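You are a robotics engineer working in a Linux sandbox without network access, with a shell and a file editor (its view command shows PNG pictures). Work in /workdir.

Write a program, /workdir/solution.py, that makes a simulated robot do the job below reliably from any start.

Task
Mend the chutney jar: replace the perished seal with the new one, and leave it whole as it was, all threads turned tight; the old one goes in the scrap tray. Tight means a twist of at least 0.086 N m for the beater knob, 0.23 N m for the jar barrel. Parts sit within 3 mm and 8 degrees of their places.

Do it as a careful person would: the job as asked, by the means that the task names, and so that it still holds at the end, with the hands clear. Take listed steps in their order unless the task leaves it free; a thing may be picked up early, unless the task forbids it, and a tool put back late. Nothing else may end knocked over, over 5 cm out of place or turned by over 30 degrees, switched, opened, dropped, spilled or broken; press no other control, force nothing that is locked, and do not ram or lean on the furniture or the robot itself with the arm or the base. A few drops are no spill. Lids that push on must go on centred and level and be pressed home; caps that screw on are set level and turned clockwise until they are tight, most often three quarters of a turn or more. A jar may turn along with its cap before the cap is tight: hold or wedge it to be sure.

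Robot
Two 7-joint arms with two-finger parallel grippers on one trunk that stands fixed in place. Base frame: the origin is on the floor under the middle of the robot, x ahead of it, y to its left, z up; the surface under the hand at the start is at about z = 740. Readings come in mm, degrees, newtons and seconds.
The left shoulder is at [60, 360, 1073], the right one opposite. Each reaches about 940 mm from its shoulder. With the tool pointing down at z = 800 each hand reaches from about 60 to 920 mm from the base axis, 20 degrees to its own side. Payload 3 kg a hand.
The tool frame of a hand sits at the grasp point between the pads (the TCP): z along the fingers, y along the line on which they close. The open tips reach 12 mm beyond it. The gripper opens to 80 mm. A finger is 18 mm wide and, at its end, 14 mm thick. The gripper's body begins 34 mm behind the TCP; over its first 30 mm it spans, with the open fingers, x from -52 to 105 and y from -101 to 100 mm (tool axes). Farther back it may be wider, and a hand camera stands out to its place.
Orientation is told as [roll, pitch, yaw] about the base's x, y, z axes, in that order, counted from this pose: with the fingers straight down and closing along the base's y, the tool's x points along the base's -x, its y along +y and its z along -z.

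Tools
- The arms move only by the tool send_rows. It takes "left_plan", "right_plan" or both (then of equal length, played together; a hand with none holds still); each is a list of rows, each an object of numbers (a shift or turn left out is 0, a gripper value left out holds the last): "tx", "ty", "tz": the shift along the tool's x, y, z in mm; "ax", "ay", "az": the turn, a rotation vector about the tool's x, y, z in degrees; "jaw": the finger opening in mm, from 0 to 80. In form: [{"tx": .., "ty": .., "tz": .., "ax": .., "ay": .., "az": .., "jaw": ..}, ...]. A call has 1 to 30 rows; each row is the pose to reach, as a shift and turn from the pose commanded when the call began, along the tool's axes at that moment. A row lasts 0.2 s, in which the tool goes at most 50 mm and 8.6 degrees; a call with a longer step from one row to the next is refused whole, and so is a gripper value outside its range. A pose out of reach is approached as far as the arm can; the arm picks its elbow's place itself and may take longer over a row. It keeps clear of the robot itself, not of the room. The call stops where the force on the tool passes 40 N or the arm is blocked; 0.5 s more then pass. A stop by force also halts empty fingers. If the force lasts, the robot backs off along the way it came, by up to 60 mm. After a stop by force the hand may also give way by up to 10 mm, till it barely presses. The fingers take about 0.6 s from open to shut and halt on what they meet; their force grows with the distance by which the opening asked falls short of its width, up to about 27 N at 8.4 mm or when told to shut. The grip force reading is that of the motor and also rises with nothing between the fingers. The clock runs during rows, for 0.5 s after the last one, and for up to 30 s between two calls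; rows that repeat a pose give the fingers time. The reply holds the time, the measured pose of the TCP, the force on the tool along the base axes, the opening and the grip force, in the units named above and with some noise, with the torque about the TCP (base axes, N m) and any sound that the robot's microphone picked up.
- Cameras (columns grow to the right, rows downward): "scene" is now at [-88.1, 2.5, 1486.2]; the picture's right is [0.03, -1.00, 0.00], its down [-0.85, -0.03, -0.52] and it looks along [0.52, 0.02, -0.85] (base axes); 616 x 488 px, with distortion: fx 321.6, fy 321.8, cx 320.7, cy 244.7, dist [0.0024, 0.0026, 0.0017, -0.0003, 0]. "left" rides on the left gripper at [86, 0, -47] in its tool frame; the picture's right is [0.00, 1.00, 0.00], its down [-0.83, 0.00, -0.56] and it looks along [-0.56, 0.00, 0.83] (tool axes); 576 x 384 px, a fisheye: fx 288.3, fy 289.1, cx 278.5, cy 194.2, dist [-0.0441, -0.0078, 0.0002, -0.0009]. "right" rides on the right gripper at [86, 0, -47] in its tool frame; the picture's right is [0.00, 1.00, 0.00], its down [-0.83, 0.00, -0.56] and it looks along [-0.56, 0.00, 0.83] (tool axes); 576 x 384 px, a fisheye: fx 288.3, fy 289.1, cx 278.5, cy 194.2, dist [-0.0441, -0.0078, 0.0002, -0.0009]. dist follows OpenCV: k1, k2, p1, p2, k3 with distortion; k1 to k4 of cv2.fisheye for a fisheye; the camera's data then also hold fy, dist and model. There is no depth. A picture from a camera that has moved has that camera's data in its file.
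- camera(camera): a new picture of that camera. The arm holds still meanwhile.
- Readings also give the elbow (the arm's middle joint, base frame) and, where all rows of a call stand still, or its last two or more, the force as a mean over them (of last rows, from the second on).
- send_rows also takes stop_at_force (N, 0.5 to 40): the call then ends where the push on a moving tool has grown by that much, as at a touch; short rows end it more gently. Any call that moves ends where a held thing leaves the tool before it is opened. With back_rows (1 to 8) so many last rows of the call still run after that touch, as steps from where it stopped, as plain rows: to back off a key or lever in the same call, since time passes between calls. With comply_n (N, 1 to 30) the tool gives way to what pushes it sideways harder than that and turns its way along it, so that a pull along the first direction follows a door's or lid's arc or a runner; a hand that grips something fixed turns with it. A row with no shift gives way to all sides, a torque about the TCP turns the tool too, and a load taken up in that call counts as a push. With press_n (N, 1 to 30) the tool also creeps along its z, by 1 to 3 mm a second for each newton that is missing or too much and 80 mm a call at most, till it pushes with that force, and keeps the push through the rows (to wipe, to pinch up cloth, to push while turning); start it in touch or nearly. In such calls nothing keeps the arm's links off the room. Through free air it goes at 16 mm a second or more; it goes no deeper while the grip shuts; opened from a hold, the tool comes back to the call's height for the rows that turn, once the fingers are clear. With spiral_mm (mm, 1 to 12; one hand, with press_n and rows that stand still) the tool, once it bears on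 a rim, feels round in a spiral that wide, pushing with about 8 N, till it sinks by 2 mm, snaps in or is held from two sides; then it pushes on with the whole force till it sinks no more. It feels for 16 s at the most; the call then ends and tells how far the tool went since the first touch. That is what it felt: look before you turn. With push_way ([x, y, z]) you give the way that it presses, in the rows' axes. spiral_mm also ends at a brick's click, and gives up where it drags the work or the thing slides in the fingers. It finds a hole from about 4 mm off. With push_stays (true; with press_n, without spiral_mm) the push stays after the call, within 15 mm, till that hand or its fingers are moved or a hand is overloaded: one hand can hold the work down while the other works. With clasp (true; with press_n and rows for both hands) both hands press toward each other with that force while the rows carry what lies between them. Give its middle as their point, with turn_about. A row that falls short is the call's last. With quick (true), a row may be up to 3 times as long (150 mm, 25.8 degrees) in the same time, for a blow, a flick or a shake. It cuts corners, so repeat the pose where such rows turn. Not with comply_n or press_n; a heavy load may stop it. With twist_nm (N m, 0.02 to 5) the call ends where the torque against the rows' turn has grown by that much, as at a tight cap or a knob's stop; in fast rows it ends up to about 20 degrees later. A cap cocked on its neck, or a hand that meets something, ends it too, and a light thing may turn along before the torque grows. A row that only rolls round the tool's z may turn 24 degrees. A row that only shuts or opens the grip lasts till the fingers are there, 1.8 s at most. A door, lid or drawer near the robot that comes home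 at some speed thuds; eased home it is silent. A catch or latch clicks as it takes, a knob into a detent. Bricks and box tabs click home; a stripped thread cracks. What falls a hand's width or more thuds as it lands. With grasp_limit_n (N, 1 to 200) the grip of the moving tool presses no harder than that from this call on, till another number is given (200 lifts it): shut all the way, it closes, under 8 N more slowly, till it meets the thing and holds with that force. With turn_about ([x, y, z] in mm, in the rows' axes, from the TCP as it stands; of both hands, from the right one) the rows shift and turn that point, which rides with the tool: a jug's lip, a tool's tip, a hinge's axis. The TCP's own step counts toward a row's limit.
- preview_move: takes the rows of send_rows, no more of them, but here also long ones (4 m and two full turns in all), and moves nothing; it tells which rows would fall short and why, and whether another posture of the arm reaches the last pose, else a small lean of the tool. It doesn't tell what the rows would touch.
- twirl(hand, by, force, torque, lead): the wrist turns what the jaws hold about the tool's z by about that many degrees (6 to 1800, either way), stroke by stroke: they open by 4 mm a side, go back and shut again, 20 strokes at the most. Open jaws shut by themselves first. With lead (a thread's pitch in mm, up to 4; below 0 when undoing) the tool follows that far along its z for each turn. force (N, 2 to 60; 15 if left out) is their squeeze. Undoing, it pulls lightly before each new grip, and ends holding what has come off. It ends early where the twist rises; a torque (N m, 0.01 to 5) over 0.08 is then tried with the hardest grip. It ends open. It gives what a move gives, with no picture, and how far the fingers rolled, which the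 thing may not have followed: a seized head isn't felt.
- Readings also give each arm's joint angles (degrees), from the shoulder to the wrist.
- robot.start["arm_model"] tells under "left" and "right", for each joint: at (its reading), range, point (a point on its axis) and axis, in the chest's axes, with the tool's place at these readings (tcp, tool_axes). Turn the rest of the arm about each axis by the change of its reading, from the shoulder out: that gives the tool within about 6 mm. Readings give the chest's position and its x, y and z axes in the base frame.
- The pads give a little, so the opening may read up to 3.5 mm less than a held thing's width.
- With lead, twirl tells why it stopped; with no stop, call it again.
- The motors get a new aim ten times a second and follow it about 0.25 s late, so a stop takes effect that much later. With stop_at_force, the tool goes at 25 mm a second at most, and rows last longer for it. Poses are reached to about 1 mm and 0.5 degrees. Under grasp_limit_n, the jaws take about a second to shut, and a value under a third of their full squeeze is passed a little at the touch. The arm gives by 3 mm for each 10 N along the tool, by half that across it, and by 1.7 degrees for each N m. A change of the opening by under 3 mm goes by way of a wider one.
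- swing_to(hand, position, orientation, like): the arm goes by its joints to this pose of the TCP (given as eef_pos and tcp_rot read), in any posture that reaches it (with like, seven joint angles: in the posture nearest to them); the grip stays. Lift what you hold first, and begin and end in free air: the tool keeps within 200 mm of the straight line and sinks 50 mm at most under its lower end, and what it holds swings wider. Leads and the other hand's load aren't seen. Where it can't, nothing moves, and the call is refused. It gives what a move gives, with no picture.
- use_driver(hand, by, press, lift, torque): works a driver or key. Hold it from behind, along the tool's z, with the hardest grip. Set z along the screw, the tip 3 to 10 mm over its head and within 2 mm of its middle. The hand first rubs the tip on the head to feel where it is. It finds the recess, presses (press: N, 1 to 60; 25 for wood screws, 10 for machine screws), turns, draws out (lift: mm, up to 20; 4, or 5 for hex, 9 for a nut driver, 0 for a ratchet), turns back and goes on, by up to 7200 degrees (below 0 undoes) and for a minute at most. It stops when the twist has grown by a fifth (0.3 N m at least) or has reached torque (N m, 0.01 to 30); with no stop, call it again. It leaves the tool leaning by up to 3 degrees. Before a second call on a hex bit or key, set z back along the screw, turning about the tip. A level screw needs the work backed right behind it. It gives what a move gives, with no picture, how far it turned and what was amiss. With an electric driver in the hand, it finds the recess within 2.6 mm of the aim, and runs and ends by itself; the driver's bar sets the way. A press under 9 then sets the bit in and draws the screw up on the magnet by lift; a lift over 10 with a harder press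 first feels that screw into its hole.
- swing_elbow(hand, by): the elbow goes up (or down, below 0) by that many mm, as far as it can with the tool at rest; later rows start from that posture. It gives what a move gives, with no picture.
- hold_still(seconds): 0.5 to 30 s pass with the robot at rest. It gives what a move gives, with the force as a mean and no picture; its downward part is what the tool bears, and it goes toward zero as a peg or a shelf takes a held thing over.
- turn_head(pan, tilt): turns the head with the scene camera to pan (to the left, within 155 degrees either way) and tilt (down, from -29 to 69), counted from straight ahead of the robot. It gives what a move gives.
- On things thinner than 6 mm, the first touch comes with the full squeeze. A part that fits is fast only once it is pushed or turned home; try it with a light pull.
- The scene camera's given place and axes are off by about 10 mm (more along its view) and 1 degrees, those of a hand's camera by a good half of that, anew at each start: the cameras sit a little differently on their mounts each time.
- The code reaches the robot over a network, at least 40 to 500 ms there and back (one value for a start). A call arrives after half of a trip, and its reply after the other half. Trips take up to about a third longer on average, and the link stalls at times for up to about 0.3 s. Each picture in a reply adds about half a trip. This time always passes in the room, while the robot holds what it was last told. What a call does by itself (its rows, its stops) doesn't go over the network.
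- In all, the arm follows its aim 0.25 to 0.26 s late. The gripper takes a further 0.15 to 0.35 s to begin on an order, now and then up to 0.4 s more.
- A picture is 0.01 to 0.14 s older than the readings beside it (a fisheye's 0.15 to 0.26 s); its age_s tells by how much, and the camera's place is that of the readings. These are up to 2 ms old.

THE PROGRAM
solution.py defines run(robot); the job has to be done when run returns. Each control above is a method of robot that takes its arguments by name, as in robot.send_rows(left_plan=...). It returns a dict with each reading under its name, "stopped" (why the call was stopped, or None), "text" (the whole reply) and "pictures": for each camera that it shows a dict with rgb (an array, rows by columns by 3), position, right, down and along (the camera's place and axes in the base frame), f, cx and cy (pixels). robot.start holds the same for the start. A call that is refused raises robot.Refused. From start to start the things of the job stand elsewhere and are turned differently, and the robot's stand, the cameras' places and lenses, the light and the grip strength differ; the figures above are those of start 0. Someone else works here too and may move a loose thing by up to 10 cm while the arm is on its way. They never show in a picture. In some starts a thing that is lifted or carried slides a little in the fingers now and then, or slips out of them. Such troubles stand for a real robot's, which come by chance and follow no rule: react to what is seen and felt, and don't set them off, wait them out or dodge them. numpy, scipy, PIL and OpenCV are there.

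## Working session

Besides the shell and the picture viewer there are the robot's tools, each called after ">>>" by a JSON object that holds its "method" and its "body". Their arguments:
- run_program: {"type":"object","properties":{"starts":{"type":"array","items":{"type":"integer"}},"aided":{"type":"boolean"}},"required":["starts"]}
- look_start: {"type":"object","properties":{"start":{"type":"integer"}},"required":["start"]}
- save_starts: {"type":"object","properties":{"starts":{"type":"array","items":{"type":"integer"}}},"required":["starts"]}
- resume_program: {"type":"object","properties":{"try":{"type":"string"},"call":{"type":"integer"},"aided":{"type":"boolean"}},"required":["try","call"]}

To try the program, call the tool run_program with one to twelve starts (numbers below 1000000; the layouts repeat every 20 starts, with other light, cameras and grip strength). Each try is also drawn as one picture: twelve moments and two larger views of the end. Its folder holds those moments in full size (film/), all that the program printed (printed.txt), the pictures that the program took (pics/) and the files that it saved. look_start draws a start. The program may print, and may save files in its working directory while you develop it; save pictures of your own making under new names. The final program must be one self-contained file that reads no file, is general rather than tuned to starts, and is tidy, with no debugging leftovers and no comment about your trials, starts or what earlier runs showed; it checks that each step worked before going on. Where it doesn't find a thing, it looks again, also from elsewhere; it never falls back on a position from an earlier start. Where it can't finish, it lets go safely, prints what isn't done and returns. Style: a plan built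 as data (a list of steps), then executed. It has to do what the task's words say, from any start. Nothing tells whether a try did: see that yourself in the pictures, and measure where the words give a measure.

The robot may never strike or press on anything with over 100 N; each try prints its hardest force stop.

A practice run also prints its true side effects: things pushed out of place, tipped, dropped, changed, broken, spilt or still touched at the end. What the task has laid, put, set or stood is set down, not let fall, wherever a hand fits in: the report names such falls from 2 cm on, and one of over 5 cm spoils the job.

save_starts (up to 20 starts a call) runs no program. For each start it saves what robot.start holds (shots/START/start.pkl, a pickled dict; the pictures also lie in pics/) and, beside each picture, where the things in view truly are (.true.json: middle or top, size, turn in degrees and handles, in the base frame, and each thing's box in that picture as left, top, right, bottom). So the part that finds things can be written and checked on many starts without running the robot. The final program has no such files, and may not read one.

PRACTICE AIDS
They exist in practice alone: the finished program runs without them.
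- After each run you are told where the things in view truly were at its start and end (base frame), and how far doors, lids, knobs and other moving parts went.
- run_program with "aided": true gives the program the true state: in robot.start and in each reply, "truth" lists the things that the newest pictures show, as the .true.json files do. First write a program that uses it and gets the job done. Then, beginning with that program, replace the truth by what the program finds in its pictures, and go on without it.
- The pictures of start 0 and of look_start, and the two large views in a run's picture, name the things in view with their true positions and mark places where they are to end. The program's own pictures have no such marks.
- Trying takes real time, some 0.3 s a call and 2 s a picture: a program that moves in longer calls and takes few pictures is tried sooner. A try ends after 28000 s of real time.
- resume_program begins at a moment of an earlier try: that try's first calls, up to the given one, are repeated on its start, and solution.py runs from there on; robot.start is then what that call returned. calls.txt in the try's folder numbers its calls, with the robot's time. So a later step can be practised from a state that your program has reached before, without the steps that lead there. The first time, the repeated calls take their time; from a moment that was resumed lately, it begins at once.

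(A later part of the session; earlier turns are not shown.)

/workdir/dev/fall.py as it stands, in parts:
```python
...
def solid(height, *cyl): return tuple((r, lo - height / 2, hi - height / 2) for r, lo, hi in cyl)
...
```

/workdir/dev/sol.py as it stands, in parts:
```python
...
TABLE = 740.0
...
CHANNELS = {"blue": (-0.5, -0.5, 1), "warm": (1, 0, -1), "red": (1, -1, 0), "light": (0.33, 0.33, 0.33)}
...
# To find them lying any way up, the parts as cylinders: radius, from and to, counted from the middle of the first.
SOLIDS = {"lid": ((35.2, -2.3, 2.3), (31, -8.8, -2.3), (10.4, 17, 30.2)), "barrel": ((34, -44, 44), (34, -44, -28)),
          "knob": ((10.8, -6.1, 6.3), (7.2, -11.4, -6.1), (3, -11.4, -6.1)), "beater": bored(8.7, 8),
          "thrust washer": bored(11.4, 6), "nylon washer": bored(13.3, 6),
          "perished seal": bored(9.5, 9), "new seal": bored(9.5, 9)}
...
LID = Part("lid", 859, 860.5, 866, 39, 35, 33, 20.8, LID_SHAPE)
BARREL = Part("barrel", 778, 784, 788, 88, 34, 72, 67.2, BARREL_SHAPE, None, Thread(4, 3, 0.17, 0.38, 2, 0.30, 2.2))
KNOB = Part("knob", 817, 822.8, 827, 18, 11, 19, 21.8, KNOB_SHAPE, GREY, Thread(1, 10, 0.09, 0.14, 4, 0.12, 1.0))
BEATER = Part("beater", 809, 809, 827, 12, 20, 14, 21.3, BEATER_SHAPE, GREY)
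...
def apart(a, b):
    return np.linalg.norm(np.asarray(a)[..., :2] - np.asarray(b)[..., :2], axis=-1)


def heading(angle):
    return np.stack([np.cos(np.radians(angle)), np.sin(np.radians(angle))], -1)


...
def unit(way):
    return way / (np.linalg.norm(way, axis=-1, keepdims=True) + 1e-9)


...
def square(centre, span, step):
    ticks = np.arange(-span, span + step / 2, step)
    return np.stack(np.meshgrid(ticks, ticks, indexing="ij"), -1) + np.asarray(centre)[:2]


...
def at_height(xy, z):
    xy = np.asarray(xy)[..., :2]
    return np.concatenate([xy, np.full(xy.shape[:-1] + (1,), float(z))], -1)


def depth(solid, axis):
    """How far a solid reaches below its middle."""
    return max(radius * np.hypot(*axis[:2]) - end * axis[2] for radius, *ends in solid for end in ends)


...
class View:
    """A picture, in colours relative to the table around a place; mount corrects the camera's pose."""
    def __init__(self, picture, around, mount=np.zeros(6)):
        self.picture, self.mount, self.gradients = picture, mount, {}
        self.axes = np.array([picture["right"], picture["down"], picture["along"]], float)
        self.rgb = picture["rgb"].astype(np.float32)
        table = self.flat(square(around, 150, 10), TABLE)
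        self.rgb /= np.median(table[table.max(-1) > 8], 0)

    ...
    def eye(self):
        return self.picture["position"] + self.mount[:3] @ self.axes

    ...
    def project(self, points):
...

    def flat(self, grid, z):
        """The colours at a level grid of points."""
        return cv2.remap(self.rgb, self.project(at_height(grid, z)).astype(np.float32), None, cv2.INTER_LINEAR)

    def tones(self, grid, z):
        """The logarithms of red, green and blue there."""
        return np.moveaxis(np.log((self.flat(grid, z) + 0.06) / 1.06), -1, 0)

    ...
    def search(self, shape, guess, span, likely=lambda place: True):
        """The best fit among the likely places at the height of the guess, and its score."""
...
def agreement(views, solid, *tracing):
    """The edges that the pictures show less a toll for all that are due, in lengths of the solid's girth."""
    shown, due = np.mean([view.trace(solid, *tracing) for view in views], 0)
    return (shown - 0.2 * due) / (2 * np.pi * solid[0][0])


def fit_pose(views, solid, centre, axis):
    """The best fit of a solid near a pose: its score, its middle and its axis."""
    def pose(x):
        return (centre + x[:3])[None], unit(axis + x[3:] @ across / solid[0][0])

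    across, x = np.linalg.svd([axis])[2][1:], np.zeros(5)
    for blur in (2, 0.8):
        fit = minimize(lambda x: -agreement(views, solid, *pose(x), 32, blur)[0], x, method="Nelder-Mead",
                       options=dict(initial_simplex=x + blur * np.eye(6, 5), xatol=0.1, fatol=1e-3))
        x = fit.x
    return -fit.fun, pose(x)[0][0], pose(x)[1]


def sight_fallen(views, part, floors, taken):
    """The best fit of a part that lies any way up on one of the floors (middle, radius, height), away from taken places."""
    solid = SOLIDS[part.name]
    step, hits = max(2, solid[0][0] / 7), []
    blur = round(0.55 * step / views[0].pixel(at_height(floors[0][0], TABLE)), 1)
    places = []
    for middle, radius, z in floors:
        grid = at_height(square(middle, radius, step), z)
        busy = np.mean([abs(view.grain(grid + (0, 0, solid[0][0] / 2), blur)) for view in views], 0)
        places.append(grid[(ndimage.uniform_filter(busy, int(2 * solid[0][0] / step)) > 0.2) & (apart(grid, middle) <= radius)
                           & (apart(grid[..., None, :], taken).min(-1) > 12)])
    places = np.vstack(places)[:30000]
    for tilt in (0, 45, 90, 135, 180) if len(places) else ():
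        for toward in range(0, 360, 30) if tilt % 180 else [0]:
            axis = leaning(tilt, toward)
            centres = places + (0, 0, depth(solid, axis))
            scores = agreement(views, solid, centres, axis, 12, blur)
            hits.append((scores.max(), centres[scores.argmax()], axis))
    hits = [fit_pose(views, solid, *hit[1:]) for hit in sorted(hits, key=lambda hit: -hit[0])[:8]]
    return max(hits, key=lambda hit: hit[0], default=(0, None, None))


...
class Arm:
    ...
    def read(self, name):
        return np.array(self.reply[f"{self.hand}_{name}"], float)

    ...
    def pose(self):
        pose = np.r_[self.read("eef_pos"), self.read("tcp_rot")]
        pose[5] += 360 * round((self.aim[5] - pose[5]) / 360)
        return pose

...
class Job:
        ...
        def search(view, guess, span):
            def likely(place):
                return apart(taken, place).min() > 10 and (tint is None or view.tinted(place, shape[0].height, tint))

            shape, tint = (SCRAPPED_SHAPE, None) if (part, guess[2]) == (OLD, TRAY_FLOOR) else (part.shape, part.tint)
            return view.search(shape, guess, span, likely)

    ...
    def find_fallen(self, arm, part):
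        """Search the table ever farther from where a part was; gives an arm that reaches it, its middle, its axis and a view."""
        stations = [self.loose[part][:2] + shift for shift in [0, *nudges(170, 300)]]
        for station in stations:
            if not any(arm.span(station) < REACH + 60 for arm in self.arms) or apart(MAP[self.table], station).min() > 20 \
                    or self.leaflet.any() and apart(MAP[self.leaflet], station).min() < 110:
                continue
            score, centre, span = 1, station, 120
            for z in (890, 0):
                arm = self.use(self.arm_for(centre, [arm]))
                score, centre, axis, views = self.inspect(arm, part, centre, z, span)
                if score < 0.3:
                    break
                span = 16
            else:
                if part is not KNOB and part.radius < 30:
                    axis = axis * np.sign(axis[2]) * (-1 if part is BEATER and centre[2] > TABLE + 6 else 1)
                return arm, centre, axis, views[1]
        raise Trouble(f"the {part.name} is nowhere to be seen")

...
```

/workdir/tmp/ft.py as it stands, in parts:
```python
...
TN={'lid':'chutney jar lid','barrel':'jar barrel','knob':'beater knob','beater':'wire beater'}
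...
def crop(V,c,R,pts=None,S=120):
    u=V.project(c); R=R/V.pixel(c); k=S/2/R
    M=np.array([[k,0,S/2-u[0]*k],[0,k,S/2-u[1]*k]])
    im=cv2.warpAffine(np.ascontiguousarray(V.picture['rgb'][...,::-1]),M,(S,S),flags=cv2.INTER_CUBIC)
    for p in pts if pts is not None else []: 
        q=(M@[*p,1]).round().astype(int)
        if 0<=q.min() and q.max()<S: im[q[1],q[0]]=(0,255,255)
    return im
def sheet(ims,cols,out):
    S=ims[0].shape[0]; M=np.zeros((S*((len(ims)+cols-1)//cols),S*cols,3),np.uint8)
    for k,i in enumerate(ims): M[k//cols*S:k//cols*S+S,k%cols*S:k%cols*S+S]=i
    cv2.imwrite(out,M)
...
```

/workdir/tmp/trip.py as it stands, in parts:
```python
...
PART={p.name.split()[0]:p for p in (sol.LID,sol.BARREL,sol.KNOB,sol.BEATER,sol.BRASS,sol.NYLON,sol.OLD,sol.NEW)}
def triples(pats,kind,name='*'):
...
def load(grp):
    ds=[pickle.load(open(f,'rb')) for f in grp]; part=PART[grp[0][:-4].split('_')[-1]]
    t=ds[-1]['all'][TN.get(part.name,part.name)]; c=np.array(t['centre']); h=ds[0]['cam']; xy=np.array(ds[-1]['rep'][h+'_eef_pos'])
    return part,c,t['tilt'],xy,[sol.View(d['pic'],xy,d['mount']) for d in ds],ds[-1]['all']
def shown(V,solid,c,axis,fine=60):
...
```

```bash
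cd /workdir && ./lt 035 5 150 | head -70
```

```text
84 l [498.1,74.6,833.5] r [1.4,67.6,-57.0] F [-0.3,0.7,0.5] w 68.5 27.4 e [300,164,1167] STOP row 14 the arm was blocked (hand on something outside)
85 l {stop_: 3} [498.1,74.6,833.3] r [1.5,67.3,-56.9] F [-0.1,0.6,-0.1] w 68.5 27.3 e [301,159,1168] STOP row 1 
 TOPPLED lid
  lid 120 score -0.01 [396.51 119.96 779.87] tilt 90 toward 180 true [557. 11. 760.] 132
  lid 120 score 0.52 [564.37 6.24 765.6 ] tilt 131 toward 149 true [557. 11. 760.] 132
  lid 16 score 0.59 [564.68 6.89 766. ] tilt 131 toward 150 true [557. 11. 760.] 132
  lid 120 score 0.63 [504.88 90.9 765.91] tilt 131 toward -176 true [496. 90. 760.] 132
  lid 16 score 0.62 [504.82 90.83 766.01] tilt 131 toward -175 true [496. 90. 760.] 132
  lid 120 score 0.94 [503.28 70.18 748.74] tilt 177 toward 137 true [502. 70. 759.] 0
  lid 16 score 0.94 [503.32 70.17 748.88] tilt 177 toward 136 true [502. 70. 759.] 0
188 l {stop_: 5} [503.6,70.8,796.0] r [0.1,49.3,-33.2] F [0.4,0.3,-0.6] w 68.2 26.9 e [341,246,1199] STOP row 4 the arm was blocked (hand on something
  lid 120 score 0.87 [453.53 93.87 738.79] tilt 166 toward 150 true [454. 94. 759.] 0
  lid 16 score 0.90 [454.46 94.19 749.06] tilt 177 toward 143 true [454. 94. 759.] 0
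  lid 120 score 0.93 [500.34 71.83 749.07] tilt 177 toward 137 true [499. 72. 759.] 0
  lid 16 score 0.94 [500.29 71.76 748.75] tilt 177 toward 135 true [499. 72. 759.] 0
250 l {stop_: 5} [503.2,70.2,796.3] r [0.1,49.3,-32.8] F [-0.1,0.1,-1.0] w 68.7 27.4 e [346,256,1195] STOP row 4 the arm was blocked (hand on somethin
  lid 120 score 0.86 [484.93 80.49 743.2 ] tilt 168 toward -20 true [485. 82. 759.] 0
  lid 16 score 0.91 [485.74 81.97 749.21] tilt 177 toward 141 true [485. 82. 759.] 0
  lid 120 score 0.88 [461.04 95.13 749.07] tilt 177 toward -22 true [461. 95. 759.] 0
  lid 16 score 0.91 [461.72 94.95 748.92] tilt 177 toward 133 true [461. 95. 759.] 0
  lid 120 score 0.93 [497.39 68.58 749.11] tilt 177 toward 155 true [496. 69. 759.] 0
  lid 16 score 0.93 [497.46 68.52 749.21] tilt 177 toward 141 true [496. 69. 759.] 0
>>> the lid cannot be set upright
  lid 120 score 0.84 [486.77 81.32 748.03] tilt 1 toward 179 true [486. 81. 759.] 0
  lid 16 score 0.84 [486.47 79.72 742.84] tilt 164 toward -26 true [486. 81. 759.] 0
373 l {stop_: 5} [496.3,74.4,788.9] r [-0.4,49.4,-33.3] F [0.5,-0.3,0.8] w 80.2 0.1 e [326,227,1208] STOP row 26 the arm was blocked (hand on somethin
>>> row 26 (left hand): the arm was blocked (hand on something outside); the commanded pose is now the measured one
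  lid 120 score 0.83 [486.94 81.4 747.93] tilt 0 toward -161 true [486. 81. 759.] 0
  lid 16 score 0.91 [487.28 81.25 749.04] tilt 177 toward 141 true [486. 81. 759.] 0
405 l {stop_: 5} [502.6,69.7,794.9] r [0.1,49.4,-33.0] F [0.9,0.3,-0.1] w 68.3 26.9 e [366,301,1160] STOP row 4 the arm was blocked (hand on something
  lid 120 score 0.89 [457.71 96.88 738.96] tilt 167 toward 137 true [458. 97. 759.] 0
  lid 16 score 0.83 [458.52 97.27 748.1 ] tilt 0 toward -169 true [458. 97. 759.] 0
  barrel 120 score 0.59 [555.39 393.19 775.07] tilt 91 toward -171 true [555. 393. 774.] 90
  barrel 16 score 0.50 [555.21 393.07 775.38] tilt 90 toward -171 true [555. 393. 774.] 90
 TOPPLED barrel
  barrel 120 score 0.69 [517.85 388.22 783.02] tilt 177 toward 37 true [515. 386. 784.] 180
  barrel 16 score 0.65 [515.25 386.7 784.31] tilt 180 toward -84 true [515. 386. 784.] 180
  barrel 120 score 0.66 [550.56 391.83 774.95] tilt 89 toward 3 true [550. 391. 774.] 90
  barrel 16 score 0.52 [550.36 391.13 775.08] tilt 89 toward 3 true [550. 391. 774.] 90
  barrel 120 score 0.58 [516.46 384.87 775.07] tilt 90 toward 4 true [516. 385. 774.] 90
  barrel 16 score 0.53 [516.33 384.59 775.14] tilt 89 toward 4 true [516. 385. 774.] 90
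  barrel 120 score 0.62 [518.16 389.66 784.52] tilt 1 toward -16 true [518. 389. 784.] 0
  barrel 16 score 0.69 [518.12 389.49 784.88] tilt 179 toward 124 true [518. 389. 784.] 0
  barrel 120 score 0.44 [471.22 376.68 774.36] tilt 91 toward 4 true [471. 377. 774.] 90
  barrel 16 score 0.55 [471.4 376.38 774.44] tilt 89 toward 4 true [471. 377. 774.] 90
  barrel 120 score 0.54 [516.39 386.19 775.21] tilt 90 toward 3 true [516. 386. 774.] 90
  barrel 16 score 0.53 [516.47 385.77 775.11] tilt 89 toward 3 true [516. 386. 774.] 90
  barrel 120 score 0.66 [507.89 386.45 784.3 ] tilt 179 toward -125 true [507. 387. 784.] 0
  barrel 16 score 0.73 [507.74 387.66 784.72] tilt 179 toward 137 true [507. 387. 784.] 0
  barrel 120 score 0.46 [471.5 387.09 775.01] tilt 91 toward 4 true [471. 387. 774.] 90
  barrel 16 score 0.55 [471.38 386.69 775.22] tilt 89 toward 4 true [471. 387. 774.] 90
>>> the barrel cannot be set upright
  barrel 120 score 0.54 [515.31 392.9 775.14] tilt 90 toward 3 true [515. 393. 774.] 90
  barrel 16 score 0.50 [515.26 392.87 774.95] tilt 89 toward 4 true [515. 393. 774.] 90
  barrel 120 score 0.64 [507.27 387.25 784.2 ] tilt 178 toward -163 true [507. 388. 784.] 0
  barrel 16 score 0.71 [507.89 388.43 784.6 ] tilt 179 toward 156 true [507. 388. 784.] 0
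  barrel 120 score 0.45 [471.32 385.41 774.94] tilt 91 toward 3 true [471. 385. 774.] 90
  barrel 16 score 0.55 [471.26 385.52 775.26] tilt 89 toward 4 true [471. 385. 774.] 90
  barrel 120 score 0.56 [516.73 385.28 775.33] tilt 91 toward -178 true [516. 385. 774.] 90
  barrel 16 score 0.52 [516.71 384.98 775.35] tilt 91 toward -177 true [516. 385. 774.] 90
925 l {stop_: 5} [512.2,385.1,784.7] r [-0.2,-29.9,2.4] F [-0.2,-0.1,0.4] w 79.9 0.1 e [204,128,1250] STOP row 4 
>>> row 4 (left hand): the force on the tool changed by as much as was asked; the commanded pose now lies on the row's line, as far along as the tool 
  barrel 120 score 0.53 [516.99 382.77 774.56] tilt 90 toward -177 true [516. 383. 774.] 90
  barrel 16 score 0.51 [516.81 382.19 774.26] tilt 91 toward -178 true [516. 383. 774.] 90
952 l {stop_: 5} [513.2,381.9,796.6] r [0.1,-29.5,2.2] F [0.7,0.1,-0.4] w 79.9 0.0 e [271,373,1320]
>>> the left hand did not get through: out of reach
955 l [503.0,381.3,800.0] r [0.0,-29.5,2.2] F [0.1,0.5,0.8] w 79.9 0.1 e [267,370,1326]
 TOPPLED knob
  knob 120 score 0.73 [455.2 -50.39 750.6 ] tilt 88 toward -42 true [453. -49. 751.] 86
  knob 16 score 0.66 [454.75 -49.83 750.04] tilt 91 toward -45 true [453. -49. 751.] 86
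```

```bash
cd /workdir && cat > tmp/t2.py <<'E'
from trip import *
ims=[]; seen=set()
for name in ('barrel','lid','knob'):
  for grp in triples(['035','034'],'near',name):
    part,c,tilt,xy,views,_=load(grp)
    key=(name,tilt,grp[0].split('/')[-2] if name!='lid' else 0)
    if key in seen or 30<tilt<150: continue
    seen.add(key); print(key,grp[0][-22:])
    for V in views[:3:2]: ims.append(crop(V,c,{'lid':48,'barrel':75,'knob':20}[name],None,S=240))
sheet(ims,6,'tmp/a.png')
E
python3 tmp/t2.py
```

```text
('barrel', 0, '035_start17') 17/432_near_barrel.pkl
('barrel', 180, '035_start5') t5/565_near_barrel.pkl
('barrel', 0, '035_start5') t5/661_near_barrel.pkl
('lid', 180, 0) art17/094_near_lid.pkl
('lid', 0, 0) art17/218_near_lid.pkl
('knob', 180, '034_start5') art5/212_near_knob.pkl
('knob', 0, '035_start5') rt5/1112_near_knob.pkl
```

View /workdir/tmp/a.png

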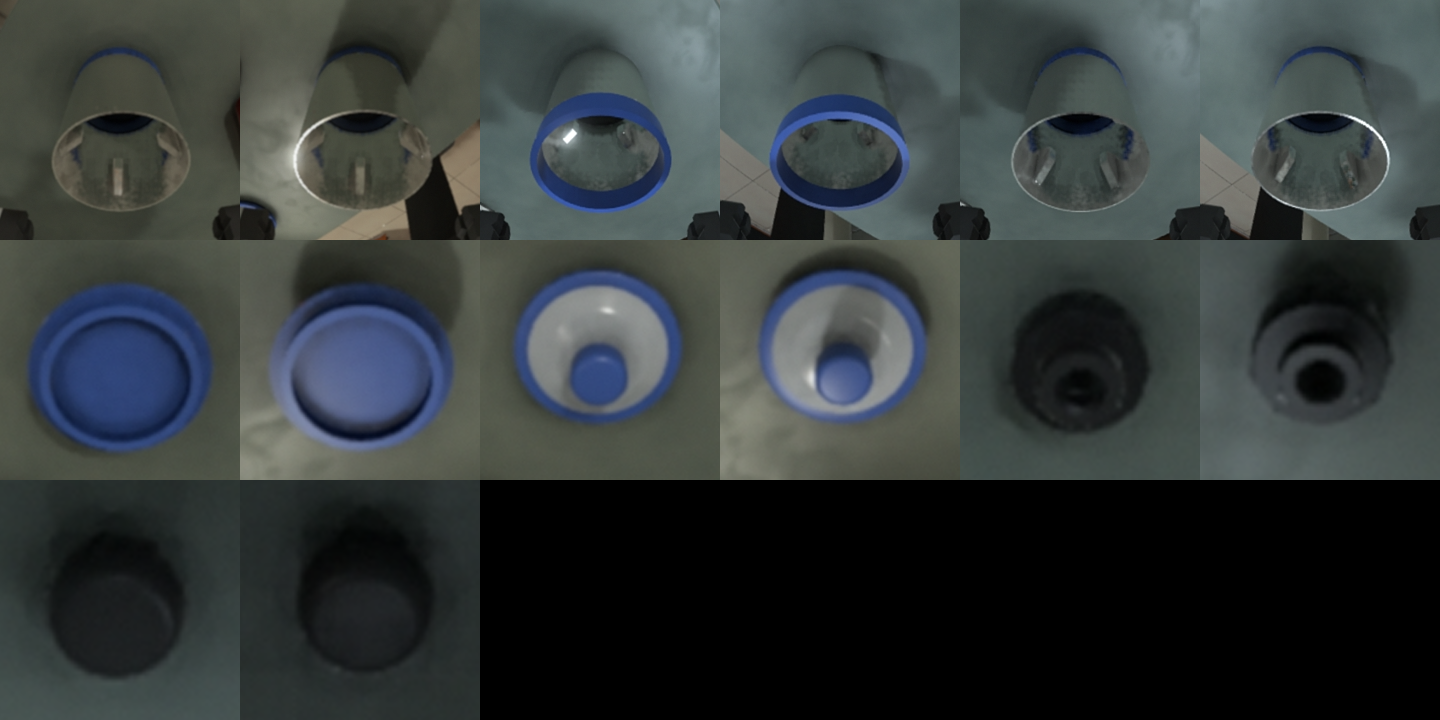

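```bash
cd /workdir && cp dev/sol.py dev/sol_v6a.py && python3 - <<'E'
import re
s=open('dev/sol.py').read()
s=s.replace('''"lid": ((35.2, -2.3, 2.3), (31, -8.8, -2.3), (10.4, 17, 30.2)), "barrel": ((34, -44, 44), (34, -44, -28)),''','''"lid": ((35.2, -2.3, 2.3), (31, -8.8, -2.3), (29.1, 0, 3.6), (10.4, 17, 30.2)), "barrel": ((34, -44, 44),),''')
s=s.replace('''    def pose(x):
        return (centre + x[:3])[None], unit(axis + x[3:] @ across / solid[0][0])

    across, x = np.linalg.svd([axis])[2][1:], np.zeros(5)
    for blur in (2, 0.8):
        fit = minimize(lambda x: -agreement(views, solid, *pose(x), 32, blur)[0], x, method="Nelder-Mead",
                       options=dict(initial_simplex=x + blur * np.eye(6, 5), xatol=0.1, fatol=1e-3))
        x = fit.x
    return -fit.fun, pose(x)[0][0], pose(x)[1]
''','''    def pose(x):
        return centre + x[:3], unit(axis + x[3:] @ across / solid[0][0])

    def misfit(x, blur):
        middle, up = pose(x)
        sunk = max(0, TABLE - 1.5 + depth(solid, up) - middle[2])
        return sunk / 10 - agreement(views, solid, middle[None], up, 32, blur)[0]

    across, x = np.linalg.svd([axis])[2][1:], np.zeros(5)
    for blur in (2, 0.8):
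        fit = minimize(misfit, x, (blur,), method="Nelder-Mead",
                       options=dict(initial_simplex=x + blur * np.eye(6, 5), xatol=0.1, fatol=1e-3))
        x = fit.x
    return -fit.fun, *pose(x)
''')
s=s.replace('''def sight_fallen(views''','''def upper_end(views, part, centre, axis):
    """Of the two senses of a fitted axis, the one that points to the part's top."""
    if part is BARREL:      # its foot is blue
        ring = 33 * heading(np.arange(0, 360, 15)) @ np.linalg.svd([axis])[2][1:]
        blue = [np.mean([view.colours((centre + end * axis + ring)[None]) @ CHANNELS["blue"] for view in views]) for end in (-40, 40)]
        return axis * np.sign(blue[0] - blue[1])
    if part in (LID, KNOB):
        return axis
    return axis * np.sign(axis[2]) * (-1 if part is BEATER and centre[2] > TABLE + 6 else 1)


def sight_fallen(views''')
s=s.replace('''    def flat(self, grid, z):
        """The colours at a level grid of points."""
        return cv2.remap(self.rgb, self.project(at_height(grid, z)).astype(np.float32), None, cv2.INTER_LINEAR)
''','''    def colours(self, points):
        return cv2.remap(self.rgb, self.project(points).astype(np.float32), None, cv2.INTER_LINEAR)
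''')
s=s.replace('table = self.flat(square(around, 150, 10), TABLE)','table = self.colours(at_height(square(around, 150, 10), TABLE))')
s=s.replace('''        """The logarithms of red, green and blue there."""
        return np.moveaxis(np.log((self.flat(grid, z) + 0.06) / 1.06), -1, 0)''','''        """The logarithms of red, green and blue at a level grid of points."""
        return np.moveaxis(np.log((self.colours(at_height(grid, z)) + 0.06) / 1.06), -1, 0)''')
s=s.replace('''                if part is not KNOB and part.radius < 30:
                    axis = axis * np.sign(axis[2]) * (-1 if part is BEATER and centre[2] > TABLE + 6 else 1)
                return arm, centre, axis, views[1]''','''                return arm, centre, upper_end(views, part, centre, axis), views[1]''')
open('dev/sol.py','w').write(s)
E
grep -n "\.flat(" dev/sol.py
cat > tmp/t3.py <<'E'
from trip import *
import time
cnt={}
for kind in ('near','far'):
  for grp in triples(['035','034'],kind):
    part,c,tilt,xy,views,_=load(grp)
    key=(kind,part.name,round(tilt/20),grp[0].split('/')[-2]); cnt[key]=cnt.get(key,0)+1
    if cnt[key]>2: continue
    t0=time.time()
    s,p,a=sol.sight_fallen(views,part,[(xy,16 if kind=='near' else 120,740)],[(0,0)])
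    a=sol.upper_end(views,part,p,a)
    print(kind,part.name[:6],tilt,'->',round(np.degrees(np.arccos(a[2]))),'s',round(s,2),p-c,'gap %.1f'%(p[2]-740-sol.depth(sol.SOLIDS[part.name],a)),'d',round(float(sol.apart(xy,c))),'%.0fs'%(time.time()-t0))
E
python3 tmp/t3.py
```

```text
near knob 180 -> 179 s 0.74 [ 0.6 -0.9 -2. ] gap 0.4 d 1 2s
near lid 180 -> 178 s 0.74 [ 0.1  0.2 10.1] gap -1.4 d 0 2s
near lid 180 -> 179 s 0.75 [-0.5 -0.4  9.9] gap -1.5 d 1 2s
near lid 132 -> 132 s 0.47 [5.1 6.  6.4] gap -1.5 d 7 2s
near lid 0 -> 0 s 1.11 [ -0.5  -0.6 -11. ] gap -1.0 d 1 2s
near lid 0 -> 0 s 1.1 [ -0.4  -0.5 -11.3] gap -1.3 d 1 2s
near barrel 90 -> 90 s 0.41 [ 0.4 -0.2 -0.4] gap -0.7 d 1 2s
near barrel 90 -> 90 s 0.46 [ 0.1 -0.3  0.5] gap 0.2 d 1 2s
near barrel 0 -> 1 s 0.41 [-0.3 -0.3  0.1] gap -0.3 d 1 1s
near barrel 0 -> 1 s 0.38 [-0.6 -0.1  0.2] gap -0.3 d 1 1s
near lid 132 -> 132 s 0.58 [ 7.7 -4.2  6.4] gap -1.5 d 9 2s
near lid 132 -> 131 s 0.62 [8.8 0.9 6.5] gap -1.5 d 9 2s
near lid 0 -> 1 s 1.22 [  1.1   0.4 -11. ] gap -1.1 d 1 2s
near lid 0 -> 0 s 1.19 [  0.2   0.3 -11. ] gap -0.8 d 1 2s
near barrel 90 -> 93 s -0.08 [-4.6  8.   0.8] gap -1.3 d 1 1s
near barrel 180 -> 178 s 0.26 [ 0.1 -0.3  0.4] gap -0.4 d 4 1s
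near barrel 90 -> 91 s 0.38 [0.9 0.2 0.7] gap 0.3 d 1 1s
near barrel 0 -> 1 s 0.42 [0.1 0.4 0.8] gap 0.2 d 0 1s
near barrel 0 -> 1 s 0.45 [1.  0.6 0.5] gap 0.0 d 1 1s
near knob 86 -> 91 s 0.66 [ 1.8 -0.8 -0.9] gap -0.8 d 3 2s
near knob 0 -> 174 s 0.57 [ 0.9 -0.2 -0.1] gap 1.6 d 1 2s
near beater 0 -> 4 s 0.57 [ 0.6  0.3 -2.1] gap -0.7 d 1 2s
near nylon  90 -> 90 s 0.38 [-0.1 -0.4  0.7] gap 0.4 d 1 2s
near nylon  0 -> 3 s 0.81 [0.8 0.3 0.2] gap -0.4 d 2 2s
near perish 90 -> 89 s 0.59 [ 0.3  0.2 -0.4] gap 0.0 d 1 2s
near perish 180 -> 0 s 0.73 [ 0.3  0.3 -0. ] gap -0.6 d 0 2s
far knob 180 -> 178 s 0.8 [ 0.  -0.8 -2.5] gap -0.1 d 65 4s
far lid 180 -> 178 s 0.74 [ 0.   0.2 10.1] gap -1.4 d 26 5s
far lid 180 -> 178 s 0.76 [-0.1 -0.4 10.4] gap -1.1 d 1 5s
far lid 132 -> 131 s 0.53 [5.  5.7 6.6] gap -1.5 d 34 5s
far lid 0 -> 0 s 1.08 [ -0.5  -0.3 -11. ] gap -0.9 d 29 4s
far lid 0 -> 0 s 1.13 [ -0.3  -0.7 -11.4] gap -1.5 d 23 5s
far barrel 90 -> 91 s 0.41 [ 0.2 -1.1 -0.1] gap -0.5 d 104 2s
far barrel 90 -> 90 s 0.49 [ 0.2 -0.1  0.5] gap 0.5 d 4 3s
far barrel 0 -> 2 s 0.36 [ 0.8 -1.3  0.2] gap -1.0 d 8 3s
far barrel 0 -> 2 s 0.36 [ 0.1 -0.8  0.7] gap -0.4 d 5 3s
far lid 132 -> 91 s -0.04 [-160.3  109.    19.7] gap 4.5 d 121 5s
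far lid 132 -> 130 s 0.48 [ 7.2 -4.4  7. ] gap -1.5 d 88 5s
far lid 0 -> 0 s 1.22 [  0.9   0.5 -11. ] gap -0.9 d 2 5s
far lid 0 -> 2 s 1.18 [ -0.    0.3 -10.5] gap -1.2 d 54 4s
far barrel 90 -> 91 s 0.4 [0.3 0.4 1. ] gap 0.4 d 40 3s
far barrel 180 -> 178 s 0.29 [ 2.3  1.3 -0.3] gap -1.5 d 29 3s
far barrel 90 -> 90 s 0.42 [0.8 0.7 1. ] gap 1.0 d 33 3s
far barrel 0 -> 2 s 0.36 [ 1.9  1.2 -0. ] gap -1.4 d 3 3s
far barrel 0 -> 1 s 0.4 [0.7 0.7 1. ] gap 0.4 d 8 3s
far knob 86 -> 79 s 0.35 [ 0.6 -0.1 -0.7] gap -1.5 d 55 10s
far knob 0 -> 171 s 0.61 [ 0.5 -0.4 -1. ] gap 0.1 d 0 9s
far beater 0 -> 7 s 0.49 [ 0.1  0.  -1.9] gap -1.0 d 54 6s
far nylon  90 -> 89 s 0.5 [-0.3  0.4  1. ] gap 0.7 d 40 3s
far nylon  0 -> 5 s 0.9 [0.9 0.4 0.6] gap -0.4 d 7 3s
far perish 90 -> 90 s 0.52 [ 0.4  0.3 -0.4] gap 0.0 d 17 2s
far perish 180 -> 1 s 0.69 [ 0.4  0.4 -0.3] gap -1.0 d 4 2s
```

```bash
cd /workdir && cat > tmp/t4.py <<'E'
from trip import *
rows=[]; ims=[]
for f in sorted(glob.glob('/workdir/runs/0[23]*_start*/*_knob.pkl')):
    d=pickle.load(open(f,'rb'))
    t=[x for x in d.get('truth') or [] if x['name']=='beater knob']
    if not t or d['mount'] is None: continue
    t=t[0]; c=np.array(t['centre'],float)
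    if c[2]>760 or 20<t['tilt']<160: continue
    V=sol.View(d['pic'],c,d['mount'])
    if np.linalg.norm(V.eye-c)>230 or sol.apart(d['rep'][d['cam']+'_eef_pos'],c)>70: continue
    p,s=V.search(sol.KNOB_SHAPE,sol.at_height(c,740),8)
    if sol.apart(p,c)>3: p=c
    v=[V.tones(p[:2]+r*sol.heading([range(0,360,30)]),757.7).mean() for r in (1.2,5.2)]
    rows.append((t['tilt'],v[0]-v[1],s))
    if t['tilt']>100: print(f[-34:],t['tilt'],round(v[0]-v[1],2),round(s,2)); ims.append(crop(V,c,20,None,S=160))
r=np.array(rows); u=r[r[:,0]<20]; np.set_printoptions(precision=2); print(len(u),np.percentile(u[:,1],[0,1,5,50,95,100]))
sheet(ims[:16],8,'tmp/a.png')
E
python3 tmp/t4.py
```

```text
kdir/runs/026_start15/728_knob.pkl 180 -1.7 0.62
kdir/runs/026_start15/744_knob.pkl 180 -2.64 0.47
kdir/runs/026_start15/749_knob.pkl 180 -2.35 0.46
kdir/runs/026_start15/759_knob.pkl 180 -1.11 0.74
kdir/runs/026_start15/764_knob.pkl 180 -1.16 0.77
r/runs/034_start5/203_far_knob.pkl 180 -0.74 0.82
r/runs/034_start5/206_far_knob.pkl 180 -1.3 0.63
r/runs/034_start5/209_far_knob.pkl 180 -1.62 0.64
/runs/034_start5/212_near_knob.pkl 180 -0.92 0.78
/runs/034_start5/215_near_knob.pkl 180 -1.41 0.73
/runs/034_start5/218_near_knob.pkl 180 -2.06 0.57
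rkdir/runs/034_start5/222_knob.pkl 180 -1.39 0.72
83 [-0.02 -0.02 -0.01  0.01  0.05  0.08]
numpy/_core/fromnumeric.py:3860: RuntimeWarning: Mean of empty slice.
  return _methods._mean(a, axis=axis, dtype=dtype,
numpy/_core/_methods.py:136: RuntimeWarning: invalid value encountered in divide
  ret = um.true_divide(
```

```bash
cd /workdir && python3 - <<'E'
s=open('dev/sol.py').read()
s=s.replace('''"barrel": ((34, -44, 44),),''','''"barrel": ((34, -44, 44), (34, -44, -28)),''')
s=s.replace('''    if part in (LID, KNOB):
        return axis
''','''    if part is KNOB and abs(axis[2]) > 0.8:     # its bore is dark
        axis = axis * np.sign(axis[2])
        bore, rim = (np.mean([view.tones(centre[:2] + 9 * axis[:2] + radius * heading([range(0, 360, 30)]), centre[2] + 10)
                              for view in views]) for radius in (1.2, 5.2))
        return axis * np.sign(bore - rim + 0.3)
    if part in (LID, KNOB):
        return axis
''')
open('dev/sol.py','w').write(s)
E
cat > tmp/t5.py <<'E'
from trip import *
import time
cnt={}; ims=[]
small=[sol.KNOB,sol.BEATER,sol.BRASS,sol.NYLON,sol.OLD,sol.NEW]
for grp in list(triples(['035','034'],'far')):
    part,c,tilt,xy,views,al=load(grp)
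    key=(part.name,round(tilt/20),grp[0].split('/')[-2]); cnt[key]=cnt.get(key,0)+1
    if cnt[key]>1: continue
    P={p:np.array(al[TN.get(p.name,p.name)]['centre'],float) for p in PART.values() if TN.get(p.name,p.name) in al}
    out=[]
    for q in small[int(sys.argv[1])::2]:
        taken=[v[:2] for v in P.values()]
        s,p,a=sol.sight_fallen(views,q,[(xy,120,740)],taken)
        if p is None: continue
        near=min(P,key=lambda k:sol.apart(P[k],p))
        out.append(f'{q.name[:3]} {s:.2f} {near.name[:3]}@{sol.apart(P[near],p):.0f}')
        if s>0.22: ims.append(crop(views[1],p,30,shown(views[1],sol.SOLIDS[q.name],p,a,30),S=120))
    print(part.name[:3],tilt,' | '.join(out),flush=True)
sheet(ims,12,f'tmp/a{sys.argv[1]}.png')
E
(python3 tmp/t5.py 0 > tmp/o0.txt 2>&1 &) ; python3 tmp/t5.py 1 > tmp/o1.txt 2>&1; sleep 30; paste tmp/o0.txt tmp/o1.txt; python3 -c "
import cv2,numpy as np; cv2.imwrite('tmp/a.png',np.vstack([cv2.imread('tmp/a0.png'),cv2.imread('tmp/a1.png')]))"
```

```text
kno 180 kno 0.33 bea@46 | thr 0.28 bea@65 | per 0.33 bea@56	kno 180 bea 0.32 bea@54 | nyl 0.31 bea@44 | new 0.33 bea@56
lid 180 kno 0.36 bar@46 | thr 0.37 bar@44 | per 0.35 bar@57	lid 180 bea 0.39 bar@58 | nyl 0.28 bar@58 | new 0.35 bar@57
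lid 132 kno 0.38 bar@59 | thr 0.34 bar@68 | per 0.30 bar@69	lid 132 bea 0.36 bar@68 | nyl 0.32 bar@59 | new 0.30 bar@69
lid 0 kno 0.46 lid@1 | thr 0.35 bar@68 | per 0.32 bar@68	lid 0 bea 0.38 bar@68 | nyl 0.30 bar@69 | new 0.32 bar@68
bar 90 kno 0.24 bar@142 | thr 0.33 bar@144 | per 0.23 bar@140	bar 90 bea 0.27 bar@143 | nyl 0.32 bar@143 | new 0.23 bar@140
bar 0 kno 0.17 bar@125 | thr 0.29 bar@128 | per 0.20 bar@127	bar 0 bea 0.22 bar@125 | nyl 0.26 bar@126 | new 0.20 bar@127
lid 132 kno 0.38 lid@8 | thr 0.30 lid@8 | per 0.26 lid@10	lid 132 bea 0.27 lid@12 | nyl 0.13 lid@8 | new 0.26 lid@10
lid 0 kno 0.27 lid@23 | thr 0.19 lid@31 | per 0.21 bar@69	lid 0 bea 0.24 bar@68 | nyl 0.17 bar@67 | new 0.21 bar@69
bar 90 kno 0.14 bar@39 | thr 0.05 bar@38 | per 0.08 bar@39	bar 90 bea 0.08 bar@40 | nyl 0.01 bar@37 | new 0.08 bar@39
bar 180 kno 0.08 bar@113 | thr 0.19 bar@118 | per 0.15 bar@119	bar 180 bea 0.14 bar@120 | nyl 0.20 bar@118 | new 0.15 bar@119
bar 0 kno 0.03 bar@22 | thr 0.05 bar@30 | per 0.02 bar@29	bar 0 bea 0.07 bar@24 | nyl 0.02 bar@30 | new 0.02 bar@29
kno 86 kno 0.26 lid@40 | thr 0.24 lid@37 | per 0.20 kno@77	kno 86 bea 0.21 bea@71 | nyl 0.14 lid@37 | new 0.20 kno@77
kno 0 kno 0.29 kno@73 | thr 0.18 bea@66 | per 0.19 bea@69	kno 0 bea 0.28 bea@71 | nyl 0.17 bea@66 | new 0.19 bea@69
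bea 0 kno 0.11 bea@153 | thr 0.29 bea@114 | per 0.18 bea@113	bea 0 bea 0.21 bea@115 | nyl 0.24 bea@112 | new 0.18 bea@113
	nyl 90 bea 0.17 nyl@96 | nyl 0.20 nyl@99 | new 0.16 bar@52
	nyl 0 bea 0.16 nyl@122 | nyl 0.22 nyl@125 | new 0.16 nyl@123
	per 90 bea 0.07 bar@44 | nyl 0.13 bar@43 | new 0.06 bar@48
	per 180 bea 0.18 per@121 | nyl 0.23 per@118 | new 0.16 per@118[ WARN:0@0.012] global loadsave.cpp:275 findDecoder imread_('tmp/a0.png'): can't open/read file: check file path/integrity
Traceback (most recent call last):
  File "<string>", line 2, in <module>
    import cv2,numpy as np; cv2.imwrite('tmp/a.png',np.vstack([cv2.imread('tmp/a0.png'),cv2.imread('tmp/a1.png')]))
                                                    ~~~~~~~~~^^^^^^^^^^^^^^^^^^^^^^^^^^^^^^^^^^^^^^^^^^^^^^^^^^^^^
ValueError: all the input arrays must have same number of dimensions, but the array at index 0 has 2 dimension(s) and the array at index 1 has 3 dimension(s)
```

```bash
cd /workdir && sleep 45; python3 -c "
import cv2,numpy as np; cv2.imwrite('tmp/a.png',np.vstack([cv2.imread('tmp/a0.png'),cv2.imread('tmp/a1.png')]))"
```

```text
(no output)
```

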